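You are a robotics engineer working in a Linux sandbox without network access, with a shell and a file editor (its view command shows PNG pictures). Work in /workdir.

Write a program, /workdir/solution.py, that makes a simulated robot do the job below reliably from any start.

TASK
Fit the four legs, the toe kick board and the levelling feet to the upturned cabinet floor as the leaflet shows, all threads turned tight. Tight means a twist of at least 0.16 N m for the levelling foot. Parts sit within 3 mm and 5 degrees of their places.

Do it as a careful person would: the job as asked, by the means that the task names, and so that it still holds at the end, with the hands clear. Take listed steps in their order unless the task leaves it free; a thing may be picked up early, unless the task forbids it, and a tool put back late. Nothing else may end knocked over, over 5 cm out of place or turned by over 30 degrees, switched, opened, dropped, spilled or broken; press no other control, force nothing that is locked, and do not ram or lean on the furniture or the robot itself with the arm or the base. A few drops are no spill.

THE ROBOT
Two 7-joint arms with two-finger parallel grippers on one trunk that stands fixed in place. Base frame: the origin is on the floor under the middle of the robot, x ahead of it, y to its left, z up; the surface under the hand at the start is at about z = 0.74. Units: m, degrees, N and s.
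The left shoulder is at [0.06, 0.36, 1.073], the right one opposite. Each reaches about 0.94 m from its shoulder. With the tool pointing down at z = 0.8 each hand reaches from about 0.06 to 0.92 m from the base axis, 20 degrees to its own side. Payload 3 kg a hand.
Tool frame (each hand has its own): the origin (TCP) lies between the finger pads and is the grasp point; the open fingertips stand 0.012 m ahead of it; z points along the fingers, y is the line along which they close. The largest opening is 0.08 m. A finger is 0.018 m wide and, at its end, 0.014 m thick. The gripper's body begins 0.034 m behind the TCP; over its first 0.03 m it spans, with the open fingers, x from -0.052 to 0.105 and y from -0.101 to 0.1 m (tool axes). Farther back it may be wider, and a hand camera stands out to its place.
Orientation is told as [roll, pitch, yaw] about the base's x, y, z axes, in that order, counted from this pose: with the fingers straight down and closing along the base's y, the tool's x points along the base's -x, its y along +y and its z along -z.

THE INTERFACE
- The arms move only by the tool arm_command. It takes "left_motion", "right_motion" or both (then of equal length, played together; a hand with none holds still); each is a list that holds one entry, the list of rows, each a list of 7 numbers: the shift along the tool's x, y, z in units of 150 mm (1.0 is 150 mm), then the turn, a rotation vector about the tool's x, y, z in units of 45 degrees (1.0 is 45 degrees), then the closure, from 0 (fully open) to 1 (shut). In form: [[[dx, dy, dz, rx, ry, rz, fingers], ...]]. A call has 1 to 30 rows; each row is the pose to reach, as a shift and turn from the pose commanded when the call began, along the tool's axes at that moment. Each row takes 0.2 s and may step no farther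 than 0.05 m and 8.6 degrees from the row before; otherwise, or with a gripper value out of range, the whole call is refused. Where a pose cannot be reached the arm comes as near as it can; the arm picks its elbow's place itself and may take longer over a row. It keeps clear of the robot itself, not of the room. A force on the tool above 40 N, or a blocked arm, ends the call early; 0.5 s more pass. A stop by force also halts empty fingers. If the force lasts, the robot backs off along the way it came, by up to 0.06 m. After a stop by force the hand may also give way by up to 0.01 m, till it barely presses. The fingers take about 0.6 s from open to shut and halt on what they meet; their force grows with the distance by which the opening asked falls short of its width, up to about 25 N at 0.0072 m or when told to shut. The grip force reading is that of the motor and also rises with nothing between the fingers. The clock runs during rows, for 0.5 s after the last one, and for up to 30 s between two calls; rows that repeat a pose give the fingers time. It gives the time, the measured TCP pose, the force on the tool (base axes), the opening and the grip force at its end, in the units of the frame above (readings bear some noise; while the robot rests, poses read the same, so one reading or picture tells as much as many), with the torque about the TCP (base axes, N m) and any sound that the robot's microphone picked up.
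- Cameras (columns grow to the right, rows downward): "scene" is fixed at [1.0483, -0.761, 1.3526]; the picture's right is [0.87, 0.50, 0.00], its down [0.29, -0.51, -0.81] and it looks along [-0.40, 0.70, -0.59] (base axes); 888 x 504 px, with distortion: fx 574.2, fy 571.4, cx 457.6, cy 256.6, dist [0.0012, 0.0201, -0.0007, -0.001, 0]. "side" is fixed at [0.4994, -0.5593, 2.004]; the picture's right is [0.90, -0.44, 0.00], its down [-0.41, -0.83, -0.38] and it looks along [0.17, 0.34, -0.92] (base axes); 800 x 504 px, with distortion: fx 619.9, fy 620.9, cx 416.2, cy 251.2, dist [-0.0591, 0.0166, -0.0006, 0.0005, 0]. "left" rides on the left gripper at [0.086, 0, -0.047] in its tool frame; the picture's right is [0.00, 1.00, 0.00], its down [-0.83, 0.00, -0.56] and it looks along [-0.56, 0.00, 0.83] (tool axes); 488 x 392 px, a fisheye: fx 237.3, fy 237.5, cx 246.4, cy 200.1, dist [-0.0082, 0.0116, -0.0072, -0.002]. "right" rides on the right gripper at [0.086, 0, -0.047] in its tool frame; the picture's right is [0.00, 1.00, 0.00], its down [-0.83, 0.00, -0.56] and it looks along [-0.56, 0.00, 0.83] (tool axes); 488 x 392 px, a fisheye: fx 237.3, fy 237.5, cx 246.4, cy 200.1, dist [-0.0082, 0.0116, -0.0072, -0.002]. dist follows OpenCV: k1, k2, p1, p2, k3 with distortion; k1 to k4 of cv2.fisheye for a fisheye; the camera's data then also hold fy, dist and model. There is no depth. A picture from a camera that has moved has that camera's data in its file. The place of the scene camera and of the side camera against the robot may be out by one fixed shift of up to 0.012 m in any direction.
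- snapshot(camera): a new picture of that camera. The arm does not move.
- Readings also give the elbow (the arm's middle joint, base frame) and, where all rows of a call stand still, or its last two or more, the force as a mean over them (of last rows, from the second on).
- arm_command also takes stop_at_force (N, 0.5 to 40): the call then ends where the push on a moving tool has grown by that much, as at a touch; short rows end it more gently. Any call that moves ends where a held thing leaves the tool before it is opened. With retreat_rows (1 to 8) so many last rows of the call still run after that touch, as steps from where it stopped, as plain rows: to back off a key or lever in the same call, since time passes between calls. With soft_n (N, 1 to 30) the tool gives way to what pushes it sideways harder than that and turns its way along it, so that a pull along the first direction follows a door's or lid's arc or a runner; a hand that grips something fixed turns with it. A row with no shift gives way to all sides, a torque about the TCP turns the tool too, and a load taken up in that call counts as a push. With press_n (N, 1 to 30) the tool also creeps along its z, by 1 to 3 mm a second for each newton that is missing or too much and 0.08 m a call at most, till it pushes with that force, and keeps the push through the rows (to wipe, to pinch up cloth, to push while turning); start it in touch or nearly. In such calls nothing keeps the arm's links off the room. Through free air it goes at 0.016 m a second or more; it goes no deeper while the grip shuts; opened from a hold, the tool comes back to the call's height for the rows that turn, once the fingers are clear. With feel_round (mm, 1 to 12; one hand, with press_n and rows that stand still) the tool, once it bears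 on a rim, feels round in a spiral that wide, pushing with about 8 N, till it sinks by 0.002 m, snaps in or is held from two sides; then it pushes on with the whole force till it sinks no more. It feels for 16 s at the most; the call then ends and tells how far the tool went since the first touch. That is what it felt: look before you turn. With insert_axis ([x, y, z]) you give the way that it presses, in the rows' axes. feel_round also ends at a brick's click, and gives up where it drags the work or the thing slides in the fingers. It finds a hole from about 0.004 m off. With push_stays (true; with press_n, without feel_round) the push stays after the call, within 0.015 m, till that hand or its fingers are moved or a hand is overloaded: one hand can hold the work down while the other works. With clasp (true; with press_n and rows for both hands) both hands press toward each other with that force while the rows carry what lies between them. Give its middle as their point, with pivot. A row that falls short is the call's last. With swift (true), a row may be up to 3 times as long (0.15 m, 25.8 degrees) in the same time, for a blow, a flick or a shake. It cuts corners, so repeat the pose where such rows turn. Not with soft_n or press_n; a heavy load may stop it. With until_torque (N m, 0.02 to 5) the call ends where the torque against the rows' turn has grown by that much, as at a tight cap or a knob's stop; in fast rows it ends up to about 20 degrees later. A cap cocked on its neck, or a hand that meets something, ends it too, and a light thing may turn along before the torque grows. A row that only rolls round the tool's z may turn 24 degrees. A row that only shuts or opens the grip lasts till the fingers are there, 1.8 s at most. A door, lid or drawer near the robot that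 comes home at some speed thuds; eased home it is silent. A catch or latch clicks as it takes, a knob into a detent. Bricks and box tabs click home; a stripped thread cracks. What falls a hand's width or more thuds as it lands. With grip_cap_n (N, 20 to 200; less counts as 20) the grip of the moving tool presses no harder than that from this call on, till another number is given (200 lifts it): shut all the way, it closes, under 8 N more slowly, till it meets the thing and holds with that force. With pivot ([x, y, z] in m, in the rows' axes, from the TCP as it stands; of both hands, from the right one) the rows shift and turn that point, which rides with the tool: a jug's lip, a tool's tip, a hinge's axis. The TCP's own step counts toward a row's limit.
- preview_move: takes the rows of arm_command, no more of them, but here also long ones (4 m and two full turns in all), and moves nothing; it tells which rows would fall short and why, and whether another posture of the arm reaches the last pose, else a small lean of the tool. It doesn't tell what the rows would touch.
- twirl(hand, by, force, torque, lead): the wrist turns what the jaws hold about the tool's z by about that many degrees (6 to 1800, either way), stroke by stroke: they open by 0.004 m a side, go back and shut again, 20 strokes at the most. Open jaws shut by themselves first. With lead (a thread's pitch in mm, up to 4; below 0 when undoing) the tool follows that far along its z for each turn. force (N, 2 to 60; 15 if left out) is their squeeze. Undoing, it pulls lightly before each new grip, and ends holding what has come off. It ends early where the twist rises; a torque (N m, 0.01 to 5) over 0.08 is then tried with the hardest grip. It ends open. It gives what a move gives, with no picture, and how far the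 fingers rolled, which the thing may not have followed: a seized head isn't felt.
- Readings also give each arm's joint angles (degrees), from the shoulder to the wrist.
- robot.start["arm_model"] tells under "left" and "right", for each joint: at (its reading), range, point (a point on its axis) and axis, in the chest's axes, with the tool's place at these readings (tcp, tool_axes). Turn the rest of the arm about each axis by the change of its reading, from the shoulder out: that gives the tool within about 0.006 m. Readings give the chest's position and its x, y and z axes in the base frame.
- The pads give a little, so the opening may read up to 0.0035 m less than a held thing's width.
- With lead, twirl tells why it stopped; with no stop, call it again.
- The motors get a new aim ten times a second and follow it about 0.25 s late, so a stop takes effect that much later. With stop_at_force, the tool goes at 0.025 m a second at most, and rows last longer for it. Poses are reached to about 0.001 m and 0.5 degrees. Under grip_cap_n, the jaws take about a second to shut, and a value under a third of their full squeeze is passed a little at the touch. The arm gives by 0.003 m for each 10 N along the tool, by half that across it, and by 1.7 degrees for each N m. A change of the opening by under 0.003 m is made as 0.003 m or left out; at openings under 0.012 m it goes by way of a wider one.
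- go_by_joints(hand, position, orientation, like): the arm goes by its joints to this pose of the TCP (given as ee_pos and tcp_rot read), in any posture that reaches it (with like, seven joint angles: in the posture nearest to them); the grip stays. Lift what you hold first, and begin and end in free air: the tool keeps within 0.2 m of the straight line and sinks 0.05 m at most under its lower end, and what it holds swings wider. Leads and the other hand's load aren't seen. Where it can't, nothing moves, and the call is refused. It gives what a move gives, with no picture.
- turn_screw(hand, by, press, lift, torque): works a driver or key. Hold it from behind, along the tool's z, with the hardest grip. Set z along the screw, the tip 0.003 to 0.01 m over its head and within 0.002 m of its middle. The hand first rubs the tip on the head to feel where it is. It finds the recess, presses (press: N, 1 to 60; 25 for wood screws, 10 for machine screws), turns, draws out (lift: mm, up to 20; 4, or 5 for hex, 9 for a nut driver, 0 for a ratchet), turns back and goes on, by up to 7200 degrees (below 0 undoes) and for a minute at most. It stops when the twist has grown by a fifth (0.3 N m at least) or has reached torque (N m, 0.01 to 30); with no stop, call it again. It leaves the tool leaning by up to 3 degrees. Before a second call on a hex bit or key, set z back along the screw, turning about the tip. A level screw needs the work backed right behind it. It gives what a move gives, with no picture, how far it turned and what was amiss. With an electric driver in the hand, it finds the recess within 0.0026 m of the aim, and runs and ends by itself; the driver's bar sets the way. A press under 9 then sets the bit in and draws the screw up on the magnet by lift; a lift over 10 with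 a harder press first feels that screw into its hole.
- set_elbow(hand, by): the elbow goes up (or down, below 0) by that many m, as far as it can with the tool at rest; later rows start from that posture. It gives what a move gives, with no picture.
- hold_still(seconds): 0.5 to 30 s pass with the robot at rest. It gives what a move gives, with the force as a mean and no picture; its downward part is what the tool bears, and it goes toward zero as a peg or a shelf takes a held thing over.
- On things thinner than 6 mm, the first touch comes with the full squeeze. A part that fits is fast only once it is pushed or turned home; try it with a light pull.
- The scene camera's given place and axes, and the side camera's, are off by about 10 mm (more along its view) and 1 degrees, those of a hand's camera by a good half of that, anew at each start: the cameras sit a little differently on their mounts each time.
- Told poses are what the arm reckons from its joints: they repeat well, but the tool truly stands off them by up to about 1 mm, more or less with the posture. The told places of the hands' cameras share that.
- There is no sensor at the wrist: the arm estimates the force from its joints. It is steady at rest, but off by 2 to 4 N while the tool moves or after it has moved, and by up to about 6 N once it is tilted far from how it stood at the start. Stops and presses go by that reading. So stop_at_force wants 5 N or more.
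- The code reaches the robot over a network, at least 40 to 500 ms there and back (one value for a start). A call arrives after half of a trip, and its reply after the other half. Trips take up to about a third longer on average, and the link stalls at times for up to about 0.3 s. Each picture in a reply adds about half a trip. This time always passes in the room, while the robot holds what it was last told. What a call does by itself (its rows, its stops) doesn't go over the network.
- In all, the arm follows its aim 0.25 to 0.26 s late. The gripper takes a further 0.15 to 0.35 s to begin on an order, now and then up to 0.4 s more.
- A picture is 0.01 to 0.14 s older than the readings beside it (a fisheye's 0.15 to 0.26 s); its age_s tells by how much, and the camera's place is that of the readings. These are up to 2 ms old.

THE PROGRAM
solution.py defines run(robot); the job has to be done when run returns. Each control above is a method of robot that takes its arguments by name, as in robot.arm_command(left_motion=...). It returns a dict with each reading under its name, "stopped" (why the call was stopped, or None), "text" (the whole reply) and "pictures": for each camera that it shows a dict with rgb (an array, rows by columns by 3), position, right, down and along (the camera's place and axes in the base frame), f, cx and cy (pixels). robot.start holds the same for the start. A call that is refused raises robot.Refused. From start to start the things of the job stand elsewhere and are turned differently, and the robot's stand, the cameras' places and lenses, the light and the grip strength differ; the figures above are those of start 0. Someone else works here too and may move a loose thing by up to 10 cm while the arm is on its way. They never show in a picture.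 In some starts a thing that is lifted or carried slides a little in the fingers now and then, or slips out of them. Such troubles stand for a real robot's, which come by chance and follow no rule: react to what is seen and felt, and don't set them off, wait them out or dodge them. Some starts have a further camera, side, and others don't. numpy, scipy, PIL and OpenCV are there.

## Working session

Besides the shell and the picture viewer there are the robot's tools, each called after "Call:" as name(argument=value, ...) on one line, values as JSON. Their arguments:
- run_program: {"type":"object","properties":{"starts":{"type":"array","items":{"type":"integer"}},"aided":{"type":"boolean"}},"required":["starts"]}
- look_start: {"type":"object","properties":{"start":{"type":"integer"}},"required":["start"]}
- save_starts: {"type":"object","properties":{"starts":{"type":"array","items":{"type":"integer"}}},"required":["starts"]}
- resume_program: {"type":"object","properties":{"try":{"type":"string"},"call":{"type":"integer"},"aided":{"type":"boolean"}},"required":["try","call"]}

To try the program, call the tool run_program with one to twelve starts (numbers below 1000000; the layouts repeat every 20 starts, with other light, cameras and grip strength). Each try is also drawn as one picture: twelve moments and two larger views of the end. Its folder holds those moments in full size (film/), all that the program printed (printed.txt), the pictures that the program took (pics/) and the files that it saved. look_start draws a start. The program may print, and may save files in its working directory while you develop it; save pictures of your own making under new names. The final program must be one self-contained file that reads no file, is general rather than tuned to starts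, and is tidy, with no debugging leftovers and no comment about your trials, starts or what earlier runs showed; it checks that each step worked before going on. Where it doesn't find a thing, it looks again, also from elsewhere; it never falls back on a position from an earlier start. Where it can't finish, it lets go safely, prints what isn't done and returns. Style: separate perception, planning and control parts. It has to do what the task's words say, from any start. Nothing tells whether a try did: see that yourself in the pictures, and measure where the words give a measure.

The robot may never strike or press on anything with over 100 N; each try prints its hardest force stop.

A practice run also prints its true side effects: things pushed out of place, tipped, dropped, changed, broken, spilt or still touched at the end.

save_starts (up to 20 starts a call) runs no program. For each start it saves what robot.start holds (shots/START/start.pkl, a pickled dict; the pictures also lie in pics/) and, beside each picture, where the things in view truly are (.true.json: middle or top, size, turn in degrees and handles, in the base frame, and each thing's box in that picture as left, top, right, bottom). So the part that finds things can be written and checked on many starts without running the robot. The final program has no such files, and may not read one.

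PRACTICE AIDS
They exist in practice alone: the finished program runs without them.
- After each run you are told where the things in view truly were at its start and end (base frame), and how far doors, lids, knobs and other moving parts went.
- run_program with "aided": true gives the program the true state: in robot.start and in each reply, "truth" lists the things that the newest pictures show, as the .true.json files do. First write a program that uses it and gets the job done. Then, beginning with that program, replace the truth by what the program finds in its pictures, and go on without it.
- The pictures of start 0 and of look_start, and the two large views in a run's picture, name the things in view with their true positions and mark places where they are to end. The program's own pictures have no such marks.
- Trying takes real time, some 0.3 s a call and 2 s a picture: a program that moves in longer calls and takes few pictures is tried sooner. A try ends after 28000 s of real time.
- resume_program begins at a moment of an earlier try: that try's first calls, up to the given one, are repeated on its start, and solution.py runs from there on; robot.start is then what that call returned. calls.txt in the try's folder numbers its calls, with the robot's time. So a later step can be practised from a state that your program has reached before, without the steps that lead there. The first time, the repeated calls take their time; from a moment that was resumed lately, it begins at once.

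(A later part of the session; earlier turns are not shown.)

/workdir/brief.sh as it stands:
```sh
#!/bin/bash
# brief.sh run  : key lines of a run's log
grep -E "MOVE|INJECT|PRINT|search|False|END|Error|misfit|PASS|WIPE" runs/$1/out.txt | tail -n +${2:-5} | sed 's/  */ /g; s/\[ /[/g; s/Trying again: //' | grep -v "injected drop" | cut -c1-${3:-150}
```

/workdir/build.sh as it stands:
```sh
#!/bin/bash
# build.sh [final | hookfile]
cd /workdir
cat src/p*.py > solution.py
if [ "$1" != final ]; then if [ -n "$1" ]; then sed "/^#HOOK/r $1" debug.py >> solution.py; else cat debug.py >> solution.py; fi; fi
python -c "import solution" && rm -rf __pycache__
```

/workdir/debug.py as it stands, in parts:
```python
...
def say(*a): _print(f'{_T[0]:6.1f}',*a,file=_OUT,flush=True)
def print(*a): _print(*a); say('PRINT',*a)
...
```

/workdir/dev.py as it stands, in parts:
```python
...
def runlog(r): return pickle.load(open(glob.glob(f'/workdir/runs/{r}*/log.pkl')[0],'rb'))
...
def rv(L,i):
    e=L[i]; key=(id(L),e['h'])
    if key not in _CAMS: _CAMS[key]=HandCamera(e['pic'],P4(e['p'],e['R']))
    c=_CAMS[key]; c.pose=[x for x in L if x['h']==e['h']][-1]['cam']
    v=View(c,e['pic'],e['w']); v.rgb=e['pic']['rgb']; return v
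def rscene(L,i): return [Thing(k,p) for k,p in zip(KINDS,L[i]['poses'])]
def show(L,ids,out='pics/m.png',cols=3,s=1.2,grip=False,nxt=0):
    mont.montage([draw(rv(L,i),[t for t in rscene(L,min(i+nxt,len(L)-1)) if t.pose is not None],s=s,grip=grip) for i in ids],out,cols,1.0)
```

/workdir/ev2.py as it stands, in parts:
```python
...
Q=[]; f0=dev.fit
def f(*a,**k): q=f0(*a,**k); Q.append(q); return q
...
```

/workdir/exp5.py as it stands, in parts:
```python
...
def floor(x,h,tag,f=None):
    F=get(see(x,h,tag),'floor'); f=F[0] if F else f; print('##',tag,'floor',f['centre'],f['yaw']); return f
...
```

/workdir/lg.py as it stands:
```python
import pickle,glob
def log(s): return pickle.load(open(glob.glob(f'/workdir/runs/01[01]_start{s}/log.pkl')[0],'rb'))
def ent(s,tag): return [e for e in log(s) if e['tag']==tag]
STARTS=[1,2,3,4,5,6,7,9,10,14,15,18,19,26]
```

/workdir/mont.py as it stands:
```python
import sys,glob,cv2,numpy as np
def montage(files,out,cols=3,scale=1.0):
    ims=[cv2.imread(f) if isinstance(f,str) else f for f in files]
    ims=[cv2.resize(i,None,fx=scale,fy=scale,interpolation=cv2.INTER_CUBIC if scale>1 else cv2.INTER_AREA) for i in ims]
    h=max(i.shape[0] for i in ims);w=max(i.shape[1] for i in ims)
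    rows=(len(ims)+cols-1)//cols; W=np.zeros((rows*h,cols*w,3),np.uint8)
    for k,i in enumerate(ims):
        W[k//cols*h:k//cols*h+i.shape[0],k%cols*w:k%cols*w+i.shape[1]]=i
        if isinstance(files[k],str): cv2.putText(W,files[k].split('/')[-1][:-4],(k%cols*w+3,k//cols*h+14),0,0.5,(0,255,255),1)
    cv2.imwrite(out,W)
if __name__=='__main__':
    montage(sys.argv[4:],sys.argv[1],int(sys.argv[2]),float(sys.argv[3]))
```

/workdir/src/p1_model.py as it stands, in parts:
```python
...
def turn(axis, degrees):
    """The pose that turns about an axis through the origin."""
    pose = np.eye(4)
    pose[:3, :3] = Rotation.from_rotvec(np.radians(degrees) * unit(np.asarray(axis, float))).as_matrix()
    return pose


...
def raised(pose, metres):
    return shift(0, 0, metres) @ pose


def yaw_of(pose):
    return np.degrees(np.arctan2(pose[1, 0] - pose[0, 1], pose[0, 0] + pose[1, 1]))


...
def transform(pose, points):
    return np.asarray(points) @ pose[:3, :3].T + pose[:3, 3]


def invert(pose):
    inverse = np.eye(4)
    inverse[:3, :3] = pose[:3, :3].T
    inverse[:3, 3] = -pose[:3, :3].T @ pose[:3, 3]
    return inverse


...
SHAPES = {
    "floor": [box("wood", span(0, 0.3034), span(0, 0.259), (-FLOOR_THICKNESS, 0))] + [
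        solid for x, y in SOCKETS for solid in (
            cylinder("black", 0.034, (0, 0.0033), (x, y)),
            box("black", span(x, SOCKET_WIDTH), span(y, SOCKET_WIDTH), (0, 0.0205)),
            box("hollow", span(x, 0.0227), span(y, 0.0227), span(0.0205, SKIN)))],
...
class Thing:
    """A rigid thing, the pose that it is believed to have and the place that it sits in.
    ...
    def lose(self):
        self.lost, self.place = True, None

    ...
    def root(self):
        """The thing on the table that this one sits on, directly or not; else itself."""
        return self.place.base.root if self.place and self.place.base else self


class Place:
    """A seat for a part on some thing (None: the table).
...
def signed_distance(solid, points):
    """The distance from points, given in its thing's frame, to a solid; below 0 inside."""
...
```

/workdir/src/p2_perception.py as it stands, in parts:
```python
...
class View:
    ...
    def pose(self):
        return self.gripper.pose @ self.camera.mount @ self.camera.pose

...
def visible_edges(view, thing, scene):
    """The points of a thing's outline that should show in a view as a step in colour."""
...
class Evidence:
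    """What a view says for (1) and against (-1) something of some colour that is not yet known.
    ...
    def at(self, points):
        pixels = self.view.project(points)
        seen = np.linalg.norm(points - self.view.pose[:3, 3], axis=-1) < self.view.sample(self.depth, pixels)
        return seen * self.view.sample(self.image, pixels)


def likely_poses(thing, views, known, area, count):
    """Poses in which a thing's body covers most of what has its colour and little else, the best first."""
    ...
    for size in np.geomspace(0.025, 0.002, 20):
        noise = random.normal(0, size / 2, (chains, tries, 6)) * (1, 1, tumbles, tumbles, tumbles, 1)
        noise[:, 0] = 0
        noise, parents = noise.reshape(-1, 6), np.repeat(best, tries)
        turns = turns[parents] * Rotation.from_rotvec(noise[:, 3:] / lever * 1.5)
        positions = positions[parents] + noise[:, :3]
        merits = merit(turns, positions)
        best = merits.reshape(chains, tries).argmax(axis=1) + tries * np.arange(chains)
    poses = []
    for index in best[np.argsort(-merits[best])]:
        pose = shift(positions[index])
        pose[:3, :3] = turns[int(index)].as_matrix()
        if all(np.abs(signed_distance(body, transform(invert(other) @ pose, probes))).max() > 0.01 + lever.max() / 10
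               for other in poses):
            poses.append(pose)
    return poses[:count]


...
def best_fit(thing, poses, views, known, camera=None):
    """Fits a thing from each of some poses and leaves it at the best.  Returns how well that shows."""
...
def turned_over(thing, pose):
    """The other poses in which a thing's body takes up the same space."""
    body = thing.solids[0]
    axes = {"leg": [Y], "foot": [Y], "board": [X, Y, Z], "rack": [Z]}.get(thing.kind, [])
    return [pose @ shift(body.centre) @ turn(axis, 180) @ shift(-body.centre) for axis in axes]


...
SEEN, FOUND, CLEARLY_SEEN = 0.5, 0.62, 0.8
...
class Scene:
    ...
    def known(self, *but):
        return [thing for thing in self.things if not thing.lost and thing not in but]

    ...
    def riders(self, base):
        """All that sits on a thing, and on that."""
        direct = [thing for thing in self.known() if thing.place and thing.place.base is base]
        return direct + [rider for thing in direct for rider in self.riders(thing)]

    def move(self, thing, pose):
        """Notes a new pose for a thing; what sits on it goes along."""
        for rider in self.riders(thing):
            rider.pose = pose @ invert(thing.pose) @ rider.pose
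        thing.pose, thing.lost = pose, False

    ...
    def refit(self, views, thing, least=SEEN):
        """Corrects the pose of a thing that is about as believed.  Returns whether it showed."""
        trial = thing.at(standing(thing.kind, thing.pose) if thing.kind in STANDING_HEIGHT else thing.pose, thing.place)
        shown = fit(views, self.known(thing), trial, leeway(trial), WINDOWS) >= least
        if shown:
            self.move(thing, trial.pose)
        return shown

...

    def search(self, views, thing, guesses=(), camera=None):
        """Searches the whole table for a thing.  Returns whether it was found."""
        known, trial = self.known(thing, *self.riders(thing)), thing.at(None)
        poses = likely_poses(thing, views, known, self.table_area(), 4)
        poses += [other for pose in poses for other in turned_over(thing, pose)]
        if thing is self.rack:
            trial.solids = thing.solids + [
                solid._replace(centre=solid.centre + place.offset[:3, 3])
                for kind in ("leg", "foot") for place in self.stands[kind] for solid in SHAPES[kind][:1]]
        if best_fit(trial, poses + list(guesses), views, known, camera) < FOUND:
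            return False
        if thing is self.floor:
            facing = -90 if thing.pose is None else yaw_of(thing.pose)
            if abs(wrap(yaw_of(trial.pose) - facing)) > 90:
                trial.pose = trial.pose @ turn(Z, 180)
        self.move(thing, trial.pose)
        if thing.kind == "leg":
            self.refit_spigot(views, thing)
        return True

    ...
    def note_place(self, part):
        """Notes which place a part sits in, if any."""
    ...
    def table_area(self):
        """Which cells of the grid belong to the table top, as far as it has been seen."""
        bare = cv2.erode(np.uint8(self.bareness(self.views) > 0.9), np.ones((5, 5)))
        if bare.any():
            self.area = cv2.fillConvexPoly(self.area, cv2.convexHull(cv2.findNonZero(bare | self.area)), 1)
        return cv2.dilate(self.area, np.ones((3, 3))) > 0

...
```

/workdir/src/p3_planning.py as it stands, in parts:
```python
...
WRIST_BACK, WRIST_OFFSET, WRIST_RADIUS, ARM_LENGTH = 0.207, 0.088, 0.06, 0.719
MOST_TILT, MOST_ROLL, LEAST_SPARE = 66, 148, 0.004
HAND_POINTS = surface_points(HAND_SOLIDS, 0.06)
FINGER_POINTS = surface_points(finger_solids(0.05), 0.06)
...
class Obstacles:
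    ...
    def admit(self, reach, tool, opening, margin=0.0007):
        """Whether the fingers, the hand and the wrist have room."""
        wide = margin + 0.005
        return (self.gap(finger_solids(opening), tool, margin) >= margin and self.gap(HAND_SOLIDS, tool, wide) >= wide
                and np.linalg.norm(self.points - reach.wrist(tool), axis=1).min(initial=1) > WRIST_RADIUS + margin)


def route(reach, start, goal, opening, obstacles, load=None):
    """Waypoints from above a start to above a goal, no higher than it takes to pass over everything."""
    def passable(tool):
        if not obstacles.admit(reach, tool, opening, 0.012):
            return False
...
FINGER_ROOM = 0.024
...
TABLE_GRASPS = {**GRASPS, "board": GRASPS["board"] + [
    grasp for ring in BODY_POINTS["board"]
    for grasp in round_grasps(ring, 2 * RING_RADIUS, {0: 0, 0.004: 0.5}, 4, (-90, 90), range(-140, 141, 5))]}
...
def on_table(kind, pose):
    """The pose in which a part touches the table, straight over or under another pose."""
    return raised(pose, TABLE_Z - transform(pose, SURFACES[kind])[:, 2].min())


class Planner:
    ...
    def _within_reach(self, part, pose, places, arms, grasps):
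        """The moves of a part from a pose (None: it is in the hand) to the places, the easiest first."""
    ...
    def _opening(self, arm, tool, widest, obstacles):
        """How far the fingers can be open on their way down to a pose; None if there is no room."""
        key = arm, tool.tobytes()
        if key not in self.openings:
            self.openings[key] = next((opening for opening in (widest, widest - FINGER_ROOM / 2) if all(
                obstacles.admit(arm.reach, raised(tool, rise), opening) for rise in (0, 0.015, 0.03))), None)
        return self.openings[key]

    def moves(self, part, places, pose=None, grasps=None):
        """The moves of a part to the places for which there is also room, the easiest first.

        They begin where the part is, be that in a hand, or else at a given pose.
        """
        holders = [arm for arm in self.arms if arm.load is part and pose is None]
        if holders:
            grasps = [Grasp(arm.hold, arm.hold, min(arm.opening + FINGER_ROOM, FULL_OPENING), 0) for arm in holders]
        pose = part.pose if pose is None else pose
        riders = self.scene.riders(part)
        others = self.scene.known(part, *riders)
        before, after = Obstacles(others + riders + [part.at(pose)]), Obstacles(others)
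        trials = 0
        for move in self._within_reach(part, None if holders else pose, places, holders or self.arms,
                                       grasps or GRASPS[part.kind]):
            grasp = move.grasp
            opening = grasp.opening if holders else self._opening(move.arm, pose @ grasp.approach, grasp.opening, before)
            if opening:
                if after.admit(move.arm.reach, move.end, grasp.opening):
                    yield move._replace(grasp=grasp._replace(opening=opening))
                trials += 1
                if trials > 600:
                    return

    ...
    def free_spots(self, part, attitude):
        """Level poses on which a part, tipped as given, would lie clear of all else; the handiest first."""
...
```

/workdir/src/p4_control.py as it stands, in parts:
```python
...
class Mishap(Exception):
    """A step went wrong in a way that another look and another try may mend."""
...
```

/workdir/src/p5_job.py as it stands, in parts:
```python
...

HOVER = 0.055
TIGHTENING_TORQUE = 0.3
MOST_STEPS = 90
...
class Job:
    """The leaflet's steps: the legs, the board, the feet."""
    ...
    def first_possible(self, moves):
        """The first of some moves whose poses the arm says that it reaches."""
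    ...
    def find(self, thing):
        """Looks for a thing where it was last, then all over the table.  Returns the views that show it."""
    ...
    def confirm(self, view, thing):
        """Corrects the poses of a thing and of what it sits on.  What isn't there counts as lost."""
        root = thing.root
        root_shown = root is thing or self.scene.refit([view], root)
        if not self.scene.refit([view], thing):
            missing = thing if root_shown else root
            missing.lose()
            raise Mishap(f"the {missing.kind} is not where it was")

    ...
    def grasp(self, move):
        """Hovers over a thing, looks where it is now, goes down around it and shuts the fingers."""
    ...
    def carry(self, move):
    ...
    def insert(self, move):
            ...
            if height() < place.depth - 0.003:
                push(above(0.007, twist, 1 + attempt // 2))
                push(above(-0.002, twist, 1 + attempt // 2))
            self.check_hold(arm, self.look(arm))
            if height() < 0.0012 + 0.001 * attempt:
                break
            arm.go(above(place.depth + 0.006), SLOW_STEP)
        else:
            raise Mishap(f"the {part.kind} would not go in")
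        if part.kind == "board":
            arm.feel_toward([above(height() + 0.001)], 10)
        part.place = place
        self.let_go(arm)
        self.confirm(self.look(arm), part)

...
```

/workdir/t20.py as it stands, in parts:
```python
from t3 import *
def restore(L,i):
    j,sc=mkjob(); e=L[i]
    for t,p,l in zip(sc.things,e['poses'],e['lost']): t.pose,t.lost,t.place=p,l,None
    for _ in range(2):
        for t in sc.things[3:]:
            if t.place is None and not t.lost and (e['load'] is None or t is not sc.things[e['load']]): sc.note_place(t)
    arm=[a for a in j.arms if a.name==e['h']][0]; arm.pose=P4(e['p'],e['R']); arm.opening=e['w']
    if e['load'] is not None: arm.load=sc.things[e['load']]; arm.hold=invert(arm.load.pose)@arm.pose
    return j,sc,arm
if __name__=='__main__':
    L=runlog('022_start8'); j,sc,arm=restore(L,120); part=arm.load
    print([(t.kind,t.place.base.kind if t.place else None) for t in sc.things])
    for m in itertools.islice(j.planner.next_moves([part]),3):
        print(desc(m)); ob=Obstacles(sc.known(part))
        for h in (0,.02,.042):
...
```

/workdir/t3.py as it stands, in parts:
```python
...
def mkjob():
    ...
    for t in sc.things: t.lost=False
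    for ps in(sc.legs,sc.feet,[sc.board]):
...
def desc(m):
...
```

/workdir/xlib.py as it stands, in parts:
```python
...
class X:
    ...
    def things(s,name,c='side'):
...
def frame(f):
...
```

```bash
cd /workdir && python - <<'E'
p='src/p3_planning.py'; s=open(p).read()
s=s.replace('''> WRIST_RADIUS + margin)

''','''> WRIST_RADIUS + margin)

    def admit_from_above(self, reach, tool, opening):
        """Whether they have room all the way down to a pose."""
        return all(self.admit(reach, raised(tool, rise), opening) for rise in np.linspace(0, HOVER, 5))

''',1)
s=s.replace('''            self.openings[key] = next((opening for opening in (widest, widest - FINGER_ROOM / 2) if all(
                obstacles.admit(arm.reach, raised(tool, rise), opening) for rise in (0, 0.015, 0.03))), None)
''','''            self.openings[key] = next((opening for opening in (widest, widest - FINGER_ROOM / 2)
                                       if obstacles.admit_from_above(arm.reach, tool, opening)), None)
''')
s=s.replace("if after.admit(move.arm.reach, move.end, grasp.opening):","if after.admit_from_above(move.arm.reach, move.end, grasp.opening):")
s=s.replace("MOST_TILT, MOST_ROLL, LEAST_SPARE = 66, 148, 0.004\n","MOST_TILT, MOST_ROLL, LEAST_SPARE, HOVER = 66, 148, 0.004, 0.055\n")
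open(p,'w').write(s)
p='src/p5_job.py'; s=open(p).read()
s=s.replace("HOVER = 0.055\n","")
s=s.replace('''        root = thing.root
        root_shown = root is thing or self.scene.refit([view], root)
        if not self.scene.refit([view], thing):
            missing = thing if root_shown else root
''','''        scene, root = self.scene, thing.root
        root_shown = (scene.refit([view], root)
                      or any(scene.refit([view], rider, CLEARLY_SEEN) for rider in scene.riders(root)))
        if not (root_shown if thing is root else scene.refit([view], thing)):
            missing = thing if root_shown else root
''')
s=s.replace('''        else:
            raise Mishap(f"the {part.kind} would not go in")''','''        else:
            place.base.root.lose()
            raise Mishap(f"the {part.kind} would not go in")''')
open(p,'w').write(s)
p='src/p2_perception.py'; s=open(p).read()
s=s.replace('''        if thing is self.rack:
            trial.solids = thing.solids + [
                solid._replace(centre=solid.centre + place.offset[:3, 3])
                for kind in ("leg", "foot") for place in self.stands[kind] for solid in SHAPES[kind][:1]]
''','''        trial.solids = thing.solids + self.solids_on(thing)
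''')
s=s.replace('''    def search(self, views''','''    def solids_on(self, thing):
        """The solids of the parts on a thing, in its frame.  A rack that is yet to be seen counts as full."""
        parts = [(rider.kind, invert(thing.pose) @ rider.pose) for rider in self.riders(thing)]
        if thing is self.rack and self.legs[0].pose is None:
            parts = [(kind, place.offset) for kind in ("leg", "foot") for place in self.stands[kind]]
        return [solid._replace(centre=transform(pose, solid.centre)) for kind, pose in parts for solid in SHAPES[kind]]

    def search(self, views''')
open(p,'w').write(s)
E
cat > t22.py <<'E'
from t20 import *
L=runlog('022_start11')
for i in (125,129,133,141):
    j,sc,arm=restore(L,122); sc.floor.lost=False
    for t in sc.things[4:]+sc.things[3:]: 
        if t.place is None: sc.note_place(t)
    del sc.bareness; sc.area[:]=0
    V=[rv(L,k) for k in range(i-3,i+1)]; sc.views.extend(V); g=sc.floor.pose; sc.floor.lose()
    import dev; Q=[]; f=dev.fit
    def ff(*a,**k): Q.append(f(*a,**k)); return Q[-1]
    dev.fit=ff
    print(i,len(sc.riders(sc.floor)),sc.search(V,sc.floor,[]),np.round(Q,2),sc.floor.pose[:3,3]*1e3); dev.fit=f
E
python t22.py; cat ev2.py | head -30
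```

```text
125 8 False [0.07 0.15 0.07 0.06 0.15] [ 696.5  -204.34  757.9 ]
129 8 False [0.07 0.16 0.07 0.08 0.16] [ 696.5  -204.34  757.9 ]
133 8 True [0.75 0.09 0.17 0.07 0.75] [ 696.36 -204.35  758.84]
141 8 False [0.08 0.17 0.07 0.19 0.19] [ 696.5  -204.34  757.9 ]
# survey regression: floor (with calibration), rack, board, holder from the first 8 views of run logs
from dev import *
import dev,sys
from ev import CEN
def e(th,L):
    if th.lost: return 'LOST'
    if th.kind in('rack','holder'): c=th.pose[:2,3]-{'rack':(.76,.1),'holder':(.76,-.5)}[th.kind]; return f'{np.round(c*1e3,1)} y{yaw_of(th.pose):.0f}'
    T=[t for k in range(8) for t in L[k]['truth'] if th.kind in t['name']][0]
    return f"{np.round((transform(th.pose,CEN[th.kind])-T['centre'])*1e3,1)} y{wrap(yaw_of(th.pose)-T['yaw']):.0f} t{tilt_of(th.pose):.0f}"
Q=[]; f0=dev.fit
def f(*a,**k): q=f0(*a,**k); Q.append(q); return q
dev.fit=f
for r in sys.argv[1:]:
    L=runlog(r); sc=Scene(); cams={}; V=[mkview(cams,x) for x in L[:8]]; out=[r]; t0=time.time()
    for vs in (V[:4],V[4:]):
        sc.views.extend(vs); Q.clear(); sc.search(vs,sc.floor,camera=vs[0].camera); out.append(f'floor {Q[-1]:.2f} {e(sc.floor,L)}')
    for th in (sc.rack,sc.board,sc.holder):
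        Q.clear(); sc.search(V,th); out.append(f'{th.kind} {Q[-1]:.2f} {e(th,L)}')
    print(' | '.join(out).replace('  ',' '),f'{time.time()-t0:.0f}s',flush=True)
```

```bash
cd /workdir && cat > t23.py <<'E'
from t20 import *
L=runlog('022_start11')
for i in (125,129,141):
    j,sc,arm=restore(L,122); sc.floor.lost=False
    for t in sc.things[4:]+sc.things[3:]: 
        if t.place is None: sc.note_place(t)
    del sc.bareness; sc.area[:]=0
    V=[rv(L,k) for k in range(i-3,i+1)]; sc.views.extend(V); g=sc.floor.pose; sc.floor.lose()
    th=sc.floor; known=sc.known(th,*sc.riders(th)); tr=th.at(None); tr.solids=th.solids+sc.solids_on(th)
    for T in (th,tr):
        print(i,[(*np.round(p[:2,3]*1e3).astype(int).tolist(),round(yaw_of(p))) for p in likely_poses(T,V,known,sc.table_area(),5)])
ev=[Evidence(v,known,'wood',sc.table_area()) for v in V]
mont.montage([np.uint8(np.dstack([(e.image+1)*127]*3)) for e in ev]+[v.rgb[...,::-1].copy() for v in V],'pics/m.png',4,.8)
E
python t23.py
```

```text
125 [(725, -200, -157), (740, -240, 177), (760, -196, -151), (773, -219, 150), (741, -172, -178)]
125 [(706, -212, -92), (702, -209, -92), (702, -210, -92), (706, -212, -93), (711, -208, -94)]
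129 [(750, -216, 147), (732, -240, 176), (730, -199, -155), (750, -185, -173), (687, -214, 91)]
129 [(707, -206, -95), (706, -206, -95), (706, -206, -95), (706, -206, -95), (708, -206, -95)]
141 [(724, -199, -158), (740, -240, 178), (759, -197, -151), (677, -205, 25), (758, -217, 143)]
141 [(697, -197, 88), (712, -206, -95), (697, -197, 88), (712, -206, -95), (696, -197, 89)]
```

View /workdir/pics/m.png

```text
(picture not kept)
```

```bash
cd /workdir && python - <<'E'
p='src/p2_perception.py'; s=open(p).read()
old=s[s.index("        known, trial = self.known(thing, *self.riders(thing)), thing.at(None)"):s.index("        if best_fit(trial, poses + list(guesses)")]
s=s.replace(old,'''        known = self.known(thing, *self.riders(thing))
        trial = Thing(thing.kind, None, thing.solids + self.solids_on(thing))
        poses = likely_poses(trial, views, known, self.table_area(), 4)
        poses += [other for pose in poses for other in turned_over(thing, pose)]
''')
s=s.replace('''axes = {"leg": [Y], "foot": [Y], "board": [X, Y, Z], "rack": [Z]}.get(thing.kind, [])''','''axes = {"leg": [Y], "foot": [Y], "board": [X, Y, Z], "rack": [Z], "floor": [Z], "holder": []}[thing.kind]''')
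s=s.replace('''        if all(np.abs(signed_distance(body, transform(invert(other) @ pose, probes))).max() > 0.01 + lever.max() / 10
               for other in poses):''','''        if all(signed_distance(body, transform(invert(other) @ pose, on_body)).max() > 0.01 + lever.max() / 10
               for other in poses):''')
s=s.replace('''    poses = []
    for index in best[np.argsort''','''    poses, on_body = [], probes[signed_distance(body, probes) < 0]
    for index in best[np.argsort''')
open(p,'w').write(s)
E
python t22.py; timeout 500 python ev2.py 022_start11 022_start8 021_start26 020_start14 2>&1 | cut -c1-260
```

```text
125 8 True [0.82 0.08 0.12 0.08 0.49 0.1  0.17 0.1  0.82] [ 695.79 -204.34  758.85]
129 8 True [0.84 0.12 0.84 0.06 0.49 0.17 0.47 0.05 0.84] [ 696.13 -204.26  758.73]
133 8 True [0.75 0.26 0.07 0.1  0.57 0.71 0.05 0.11 0.75] [ 696.37 -204.37  758.84]
141 8 True [0.49 0.09 0.12 0.08 0.84 0.1  0.17 0.06 0.84] [ 696.09 -204.06  758.64]
022_start11 | floor 0.95 [-0.9 1.4 0.2] y0 t0 | floor 0.97 [0.1 0.9 0.1] y-0 t0 | rack 0.90 [0.6 0.5] y0 | board 0.16 LOST | holder 0.55 LOST 30s
022_start8 | floor 0.98 [-0.6 1.9 0.4] y-0 t0 | floor 0.98 [ 0.4 -0.4 0.3] y-1 t0 | rack 0.76 [ 1. -0.5] y-0 | board 0.87 [-0.1 3.7 1.1] y-0 t0 | holder 0.90 [0.7 1.5] y0 29s
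021_start26 | floor 0.99 [0.9 0.9 0.4] y1 t0 | floor 0.99 [-0.4 -0.2 0. ] y0 t0 | rack 0.88 [ 0.8 -0.7] y-0 | board 0.25 LOST | holder 0.45 LOST 29s
020_start14 | floor 0.99 [ 0.3 -1.2 0.3] y-0 t0 | floor 0.98 [-1.1 -2.1 0.6] y-0 t0 | rack 0.94 [ 2.1 -1.5] y-0 | board 0.84 [-2.4 -0.4 0.8] y-1 t0 | holder 0.93 [-2.2 -2.1] y180 29s
```

```bash
cd /workdir && cat > h_flip.py <<'E'
_survey=Job.survey; _step=Job.step
def _flip(j):
    _survey(j); b=j.scene.board; pl=j.planner
    for tip,settled in ((-55,-90),(150,144)):
        places=[Place(None,on_table('board',s@turn(X,tip))) for s in pl.free_spots(b,turn(X,settled))]
        say('INJECT flip',tip); j.carry(j.first_possible(pl.moves(b,places,grasps=TABLE_GRASPS['board']))); j.find(b)
    say('INJECT done')
def _st(j):
    if j.working_place is not None and j.scene.board.place is not None and not any(a.load for a in j.arms): return False
    return _step(j)
Job.survey=_flip; Job.step=_st
E
./build.sh h_flip.py
```

```text
(no output)
```

Call:
run_program(starts=[12,13], aided=true)

```text
start 12: the program ran to its end; ended at 166 s after 58 calls; force stops 0; side effects: none; picture: runs/023_start12/film.png
truly, at the start (base frame, m): cabinet floor middle [0.774, -0.17, 0.76], turned -91.0 degrees; cabinet leg middle [0.655, 0.135, 0.798], turned -90.0 degrees; cabinet leg middle [0.725, 0.135, 0.798], turned -90.0 degrees; cabinet leg middle [0.795, 0.135, 0.798], turned -90.0 degrees; cabinet leg middle [0.865, 0.135, 0.798], turned -90.0 degrees; toe kick board middle [0.76, -0.473, 0.794], turned 180.0 degrees; levelling foot middle [0.655, 0.065, 0.765], turned -90.0 degrees; levelling foot middle [0.725, 0.065, 0.765], turned -90.0 degrees; levelling foot middle [0.795, 0.065, 0.765],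 turned -90.0 degrees; levelling foot middle [0.865, 0.065, 0.765], turned -90.0 degrees
truly, at the end (base frame, m): cabinet floor middle [0.774, -0.17, 0.76], turned -91.0 degrees; cabinet leg middle [0.655, 0.135, 0.798], turned -90.0 degrees; cabinet leg middle [0.725, 0.135, 0.798], turned -90.0 degrees; cabinet leg middle [0.795, 0.135, 0.798], turned -90.0 degrees; cabinet leg middle [0.865, 0.135, 0.798], turned -90.0 degrees; toe kick board middle [0.719, -0.739, 0.774], turned 60.0 degrees; levelling foot middle [0.655, 0.065, 0.765], turned -90.0 degrees; levelling foot middle [0.725, 0.065, 0.765], turned -90.0 degrees; levelling foot middle [0.795, 0.065, 0.765], turned -90.0 degrees; levelling foot middle [0.865, 0.065, 0.765], turned -90.0 degrees
Not done, since a part lies where no hand can take it: 4 x leg, 1 x board, 4 x foot

start 13: the program ran to its end; ended at 173 s after 58 calls; force stops 0; side effects: none; picture: runs/023_start13/film.png
truly, at the start (base frame, m): cabinet floor middle [0.74, -0.196, 0.76], turned -93.0 degrees; cabinet leg middle [0.655, 0.135, 0.798], turned -90.0 degrees; cabinet leg middle [0.725, 0.135, 0.798], turned -90.0 degrees; cabinet leg middle [0.795, 0.135, 0.798], turned -90.0 degrees; cabinet leg middle [0.865, 0.135, 0.798], turned -90.0 degrees; toe kick board middle [0.76, -0.473, 0.794], turned 180.0 degrees; levelling foot middle [0.655, 0.065, 0.765], turned -90.0 degrees; levelling foot middle [0.725, 0.065, 0.765], turned -90.0 degrees; levelling foot middle [0.795, 0.065, 0.765], turned -90.0 degrees; levelling foot middle [0.865, 0.065, 0.765], turned -90.0 degrees
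truly, at the end (base frame, m): cabinet floor middle [0.74, -0.196, 0.76], turned -93.0 degrees; cabinet leg middle [0.655, 0.135, 0.798], turned -90.0 degrees; cabinet leg middle [0.725, 0.135, 0.798], turned -90.0 degrees; cabinet leg middle [0.795, 0.135, 0.798], turned -90.0 degrees; cabinet leg middle [0.865, 0.135, 0.798], turned -90.0 degrees; toe kick board middle [0.718, -0.738, 0.774], turned 60.0 degrees; levelling foot middle [0.655, 0.065, 0.765], turned -90.0 degrees; levelling foot middle [0.725, 0.065, 0.765], turned -90.0 degrees; levelling foot middle [0.795, 0.065, 0.765], turned -90.0 degrees; levelling foot middle [0.865, 0.065, 0.765], turned -90.0 degrees
Not done, since a part lies where no hand can take it: 4 x leg, 1 x board, 4 x foot
```

```bash
cd /workdir; cat > h_flip.py <<'E'
_survey=Job.survey; _step=Job.step
def _flipmoves(j,first):
    b=j.scene.board; pl=j.planner
    last=[Place(None,on_table('board',s@turn(X,t))) for t in (175,160) for s in pl.free_spots(b,turn(X,144))]
    if not first: yield from pl.moves(b,last,grasps=TABLE_GRASPS['board']); return
    for s in pl.free_spots(b,turn(X,-90)):
        m=next(pl.moves(b,[Place(None,on_table('board',s@turn(X,-55)))]),None)
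        if m:
            n=next(pl.moves(b,last,on_table('board',s@turn(X,-90)),TABLE_GRASPS['board']),None)
            if n and n.cost<13: yield m
def _flip(j):
    _survey(j)
    for first in (1,0):
        say('INJECT flip',first); j.carry(j.first_possible(_flipmoves(j,first))); j.find(j.scene.board)
    say('INJECT done')
def _st(j):
    if j.working_place is not None and j.scene.board.place is not None and not any(a.load for a in j.arms): return False
    return _step(j)
Job.survey=_flip; Job.step=_st
E
cat > t24.py <<'E'
from t3 import *
exec(open('h_flip.py').read().split('def _flip(j)')[0])
j,sc=mkjob(); m=next(_flipmoves(j,1)); print(desc(m)); b=sc.board; b.place=None; b.pose=on_table('board',m.place.pose()@turn(X,-35)); m=next(_flipmoves(j,0)); print(desc(m),m.cost)
E
python t24.py && ./build.sh h_flip.py
```

```text
Traceback (most recent call last):
  File "/workdir/t24.py", line 3, in <module>
    j,sc=mkjob(); m=next(_flipmoves(j,1)); print(desc(m)); b=sc.board; b.place=None; b.pose=on_table('board',m.place.pose()@turn(X,-35)); m=next(_flipmoves(j,0)); print(desc(m),m.cost)
                    ~~~~^^^^^^^^^^^^^^^^^
StopIteration
```

```bash
cd /workdir && sed -i "s/TABLE_GRASPS\['board'\]/_RG/g; s/n.cost<13/n.cost<15/" h_flip.py && sed -i "1i _RG=[g for ring in BODY_POINTS['board'] for g in round_grasps(ring,2*RING_RADIUS,{0:0},4,(-90,90),range(-155,156,5))]" h_flip.py && python t24.py && ./build.sh h_flip.py
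```

```text
Traceback (most recent call last):
  File "/workdir/t24.py", line 3, in <module>
    j,sc=mkjob(); m=next(_flipmoves(j,1)); print(desc(m)); b=sc.board; b.place=None; b.pose=on_table('board',m.place.pose()@turn(X,-35)); m=next(_flipmoves(j,0)); print(desc(m),m.cost)
                    ~~~~^^^^^^^^^^^^^^^^^
StopIteration
```

```bash
cd /workdir && cat > t24.py <<'E'
from t3 import *
exec(open('h_flip.py').read().split('def _flip(j)')[0])
j,sc=mkjob(); b=sc.board; pl=j.planner
last=[Place(None,on_table('board',s@turn(X,t))) for t in (185,175,160) for s in pl.free_spots(b,turn(X,144))]
for s in pl.free_spots(b,turn(X,-90))[:14]:
    m=next(pl.moves(b,[Place(None,on_table('board',s@turn(X,-55)))]),None); P=on_table('board',s@turn(X,-90))
    w=next(pl._within_reach(b,P,last,j.arms,_RG),None); n=next(pl.moves(b,last,P,_RG),None)
    print(np.round(s[:2,3],2),round(yaw_of(s)),m is not None,w and round(w.cost,1),n and round(n.cost,1))
E
python t24.py
```

```text
[ 0.68 -0.74] 90 False None None
[ 0.68 -0.74] -90 False 10.1 10.1
[ 0.74 -0.74] 60 False None None
[ 0.74 -0.74] 120 False 10.5 10.5
[ 0.74 -0.74] -120 False 10.0 10.0
[ 0.74 -0.74] -60 False 10.2 10.2
[ 0.76 -0.64] 0 False 9.9 9.9
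[ 0.76 -0.64] 180 False 10.0 10.0
[ 0.76 -0.68] 30 False 12.0 12.0
[ 0.76 -0.68] 150 False 9.9 9.9
[ 0.76 -0.68] -150 False 10.1 10.1
[ 0.76 -0.68] -30 False 9.9 9.9
[ 0.76 -0.74] 0 False 10.5 10.5
[ 0.76 -0.74] 180 False 10.0 10.0
```

```bash
cd /workdir && sed -i "s/s@turn(X,-55)/s@turn(X,-35)/" h_flip.py t24.py && python t24.py | head -8 && ./build.sh h_flip.py
```

```text
[ 0.68 -0.74] 90 True None None
[ 0.68 -0.74] -90 True 10.1 10.1
[ 0.74 -0.74] 60 True None None
[ 0.74 -0.74] 120 True 10.5 10.5
[ 0.74 -0.74] -120 False 10.0 10.0
[ 0.74 -0.74] -60 True 10.2 10.2
[ 0.76 -0.64] 0 True 9.9 9.9
[ 0.76 -0.64] 180 True 10.0 10.0
```

Call:
run_program(starts=[12,13], aided=true)

```text
start 12: the program ran to its end; ended at 6244 s after 2913 calls; force stops 0; side effects: none; picture: runs/024_start12/film.png
truly, at the start (base frame, m): cabinet floor middle [0.774, -0.17, 0.76], turned -91.0 degrees; cabinet leg middle [0.655, 0.135, 0.798], turned -90.0 degrees; cabinet leg middle [0.725, 0.135, 0.798], turned -90.0 degrees; cabinet leg middle [0.795, 0.135, 0.798], turned -90.0 degrees; cabinet leg middle [0.865, 0.135, 0.798], turned -90.0 degrees; toe kick board middle [0.76, -0.473, 0.794], turned 180.0 degrees; levelling foot middle [0.655, 0.065, 0.765], turned -90.0 degrees; levelling foot middle [0.725, 0.065, 0.765], turned -90.0 degrees; levelling foot middle [0.795, 0.065, 0.765], turned -90.0 degrees; levelling foot middle [0.865, 0.065, 0.765], turned -90.0 degrees
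truly, at the end (base frame, m): cabinet floor middle [0.774, -0.17, 0.76], turned -91.0 degrees; cabinet leg middle [0.655, 0.135, 0.798], turned -90.0 degrees; cabinet leg middle [0.725, 0.135, 0.798], turned -90.0 degrees; cabinet leg middle [0.795, 0.135, 0.798], turned -90.0 degrees; cabinet leg middle [0.865, 0.135, 0.798], turned -90.0 degrees; toe kick board middle [0.755, -0.676, 0.786], turned 150.0 degrees; levelling foot middle [0.655, 0.065, 0.765], turned -90.0 degrees; levelling foot middle [0.725, 0.065, 0.765], turned -90.0 degrees; levelling foot middle [0.795, 0.065, 0.765], turned -90.0 degrees; levelling foot middle [0.865, 0.065, 0.765], turned -90.0 degrees
ying again: the holder is not where it was
Trying another way: there is no way to put the part down as it is held
Trying again: the holder is not where it was
Trying another way: there is no way to put the part down as it is held
Trying again: the holder is not where it was
Trying another way: there is no way to put the part down as it is held
Trying again: the holder is not where it was
Trying another way: there is no way to put the part down as it is held
Trying again: the holder is not where it was
Trying another way: there is no way to put the part down as it is held
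Trying again: the holder is not where it was
Trying another way: there is no way to put the part down as it is held
Trying again: the holder is not where it was
Trying another way: there is no way to put the part down as it is held
Trying again: the holder is not where it was
Trying another way: there is no way to put the part down as it is held
Trying again: the holder is not where it was
Trying another way: there is no way to put the part down as it is held
Trying again: the holder is not where it was
Trying another way: there is no way to put the part down as it is held
Trying again: the holder is not where it was
Trying another way: there is no way to put the part down as it is held
Trying again: the holder is not where it was
Trying another way: there is no way to put the part down as it is held
Trying again: the holder is not where it was
Trying another way: there is no way to put the part down as it is held
Trying again: the holder is not where it was
Trying another way: there is no way to put the part down as it is held
Trying again: the holder is not where it was
Trying another way: there is no way to put the part down as it is held
Trying again: the holder is not where it was
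Trying another way: there is no way to put the part down as it is held
Trying again: the holder is not where it was
Trying another way: there is no way to put the part down as it is held
Trying again: the holder is not where it was
Trying another way: there is no way to put the part down as it is held
Trying again: the holder is not where it was
Trying another way: there is no way to put the part down as it is held
Trying again: the holder is not where it was
Trying another way: there is no way to put the part down as it is held
Trying again: the holder is not where it was
Not done, since too much went wrong: 4 x leg, 1 x board, 4 x foot
Trying another way: there is no way to put the part down as it is held

start 13: the program ran to its end; ended at 370 s after 149 calls; force stops 0; side effects: none; picture: runs/024_start13/film.png
truly, at the start (base frame, m): cabinet floor middle [0.74, -0.196, 0.76], turned -93.0 degrees; cabinet leg middle [0.655, 0.135, 0.798], turned -90.0 degrees; cabinet leg middle [0.725, 0.135, 0.798], turned -90.0 degrees; cabinet leg middle [0.795, 0.135, 0.798], turned -90.0 degrees; cabinet leg middle [0.865, 0.135, 0.798], turned -90.0 degrees; toe kick board middle [0.76, -0.473, 0.794], turned 180.0 degrees; levelling foot middle [0.655, 0.065, 0.765], turned -90.0 degrees; levelling foot middle [0.725, 0.065, 0.765], turned -90.0 degrees; levelling foot middle [0.795, 0.065, 0.765], turned -90.0 degrees; levelling foot middle [0.865, 0.065, 0.765], turned -90.0 degrees
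truly, at the end (base frame, m): cabinet floor middle [0.74, -0.196, 0.76], turned -93.0 degrees; cabinet leg middle [0.655, 0.135, 0.798], turned -90.0 degrees; cabinet leg middle [0.725, 0.135, 0.798], turned -90.0 degrees; cabinet leg middle [0.795, 0.135, 0.798], turned -90.0 degrees; cabinet leg middle [0.865, 0.135, 0.798], turned -90.0 degrees; toe kick board middle [0.759, -0.472, 0.794], turned -180.0 degrees; levelling foot middle [0.655, 0.065, 0.765], turned -90.0 degrees; levelling foot middle [0.725, 0.065, 0.765], turned -90.0 degrees; levelling foot middle [0.795, 0.065, 0.765], turned -90.0 degrees; levelling foot middle [0.865, 0.065, 0.765], turned -90.0 degrees
```

```bash
cd /workdir; ./brief.sh 024_start13 7 140; echo; ./brief.sh 024_start12 7 140 | head -42; du -sh runs; df -h /workdir | tail -1
```

```text
 111.1 v15 search holder True q0.93/4 [758.7 -500.6 741.1] y-0.2 t0.0 
 111.1 INJECT flip 1
 111.1 MOVE call 38 board right cost 11.81 [760.7 -500.6 827. ] tilt 46 roll -30 -> [696.3 -740. 804.1] tilt 45 roll 76 table
 134.3 MOVE LAY [696.3 -740. 804.1] tilt 35
 167.4 v20 refit rack False q0.73/1 [760.4 100.5 770.2] y0.1 t0.0
 167.4 v20 search board True q0.89/20 [694.5 -750.1 774.8] err[-0.5 -1.1 0.8] y-90.4/-90 t90.0/90 
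 167.4 INJECT flip 0
 167.4 MOVE call 60 board right cost 11.56 [697.6 -645.1 787.2] tilt 40 roll -3 -> [668.9 -653.1 780.6] tilt 55 roll 23 table
 187.3 MOVE LAY [668.9 -653.1 780.6] tilt 175
 218.9 v25 refit rack False q0.77/1 [760.4 100.5 770.2] y0.1 t0.0
 218.9 v25 search board True q0.91/20 [757. -706.9 768.3] err[-1. -0.9 1.3] y-25.4/-25 t147.1/147 
 218.9 INJECT done
 218.9 MOVE call 81 board right cost 4.73 [753.6 -714.4 807. ] tilt 24 roll -51 -> [746.9 -708.1 800.5] tilt 35 roll 121 table
 241.8 MOVE LAY [746.9 -708.1 800.5] tilt 145
 279.1 v30 refit rack False q0.75/1 [760.4 100.5 770.2] y0.1 t0.0
 279.1 v30 search board True q0.89/20 [753. -699.3 775.1] err[-1. -0.3 1.1] y149.7/150 t90.0/90 
 279.1 MOVE call 107 board right cost 12.27 [659.8 -650.7 790.6] tilt 40 roll 57 -> [690.7 -610. 786.8] tilt 55 roll 22 table
 298.6 MOVE LAY [690.7 -610. 786.8] tilt 5
 329.0 v35 refit rack False q0.75/1 [760.4 100.5 770.2] y0.1 t0.0
 329.0 v35 search board True q0.89/20 [770.2 -680.9 787.6] err[-0.8 0.1 1.6] y150.1/150 t0.2/0 
 329.0 MOVE call 127 board right cost 0.00 [756.3 -705.3 811.6] tilt 0 roll -48 -> [759.6 -500.3 817.8] tilt 0 roll -34 holder
 369.7 END cpu 68

 107.1 v15 search holder True q0.92/4 [758.5 -501.6 740.6] y179.9 t0.0 
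 107.1 INJECT flip 1
 107.1 MOVE call 38 board right cost 11.79 [760.5 -501.6 826.5] tilt 46 roll -30 -> [696.3 -740. 804.1] tilt 45 roll 76 table
 129.6 MOVE LAY [696.3 -740. 804.1] tilt 35
 161.3 v20 refit rack False q0.75/1 [760.1 98.1 769.9] y-0.1 t0.0
 161.3 v20 search board True q0.88/20 [691.2 -752. 774.4] err[-1.8 -2. 0.4] y-90.7/-91 t90.3/90 
 161.3 INJECT flip 0
 161.3 MOVE call 60 board right cost 11.53 [694.7 -647.1 786.5] tilt 40 roll -3 -> [668.9 -673.1 780.6] tilt 55 roll 24 table
 180.5 MOVE LAY [668.9 -673.1 780.6] tilt 175
 210.4 v25 search board True q0.87/20 [751.1 -741.5 787.2] err[-0.9 -1.5 1.2] y-45.6/-31 t179.9/180 
 210.4 INJECT done
 210.4 MOVE call 81 board right cost 8.75 [666.9 -677.6 785.2] tilt 40 roll 28 -> [638.1 -814. 802.1] tilt 5 roll 143 table
 230.4 MOVE LAY [638.1 -814. 802.1] tilt 145
 262.6 v30 refit rack False q0.77/1 [758.9 98.5 770. ] y-0.2 t0.0
 262.6 v30 search board True q0.89/20 [737.7 -752.2 774.9] err[-1.3 -2.2 0.9] y59.8/60 t89.8/90 
 262.6 MOVE call 104 board right cost 12.20 [789.2 -660.6 786.6] tilt 60 roll 98 -> [632.8 -810.9 784.5] tilt 35 roll -31 table
 282.8 MOVE LAY [632.8 -810.9 784.5] tilt 5
 316.8 v35 refit rack False q0.77/1 [758.9 98.5 770. ] y-0.2 t0.0
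 316.8 v35 search board True q0.77/20 [694.8 -728.3 786.6] err[-1.2 -1.3 0.6] y-118.6/-118 t0.4/0 
 316.8 MOVE call 126 board right cost 0.21 [719.5 -741.6 810.6] tilt 0 roll 46 -> [759.4 -501.1 817.8] tilt 0 roll -34 holder
 337.2 v38 refit holder False q0.00/1 [759.4 -501.1 739.8] y179.9 t0.0
 337.2 PRINT the holder is not where it was
 337.2 PRINT Trying another way: there is no way to put the part down as it is held
 337.2 MOVE LAY [739. -659.4 810.4] tilt 0
 361.1 v43 search holder True q0.85/4 [758.8 -502. 740.6] y179.8 t0.0 
 382.6 v47 search board True q0.87/20 [753.5 -637.3 787.2] err[-0.5 -2.3 1.2] y150.0/150 t0.4/0 
 382.6 MOVE call 158 board right cost 0.00 [739.6 -661.4 811.4] tilt 0 roll -51 -> [758.9 -502. 818.6] tilt 0 roll -34 holder
 404.8 v50 refit holder False q0.00/1 [758.8 -502. 740.6] y179.8 t0.0
 404.8 PRINT the holder is not where it was
 404.8 PRINT Trying another way: there is no way to put the part down as it is held
 404.8 MOVE LAY [740.3 -700.2 811.5] tilt 0
 428.7 v55 search holder True q0.84/4 [758.8 -501.9 740.8] y-0.2 t0.0 
 450.2 v59 refit rack False q0.75/1 [760.1 97.5 769.9] y-0.2 t0.0
 450.2 v59 search board True q0.89/20 [753.6 -678.3 786.9] err[-1.4 -2.3 0.9] y149.7/150 t0.5/0 
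 450.2 MOVE call 190 board right cost 0.00 [739.6 -702.4 811.1] tilt 0 roll -49 -> [758.9 -501.9 818.8] tilt 0 roll -34 holder
 472.9 v62 refit holder False q0.00/1 [758.8 -501.9 740.8] y-0.2 t0.0
 472.9 PRINT the holder is not where it was
 472.9 PRINT Trying another way: there is no way to put the part down as it is held
 472.9 MOVE LAY [739.8 -700.2 812.7] tilt 1
 496.7 v67 search holder True q0.85/4 [758.6 -502.1 741. ] y-0.2 t0.1 
 518.5 v71 refit rack False q0.75/1 [760.4 97.5 769.9] y-0.3 t0.0
 518.5 v71 search board True q0.88/20 [753.5 -676.9 787.4] err[-0.5 -1.9 1.4] y149.9/150 t0.4/0 
3.2G	runs
/dev/vda        252G  4.7G   77G   6% /
```

```bash
cd /workdir && python - <<'E'
from dev import *
L=runlog('024_start12'); L=L[:70]; pickle.dump(L,open('runs/024_start12/log.pkl','wb')); show(L,[37,38,50],cols=3,s=1.0)
for i in (38,50):
    S=rscene(L,i); print(len(visible_edges(rv(L,i),S[2],S).points))
E
rm -rf runs/024_start12/pics
```

```text
0
0
```

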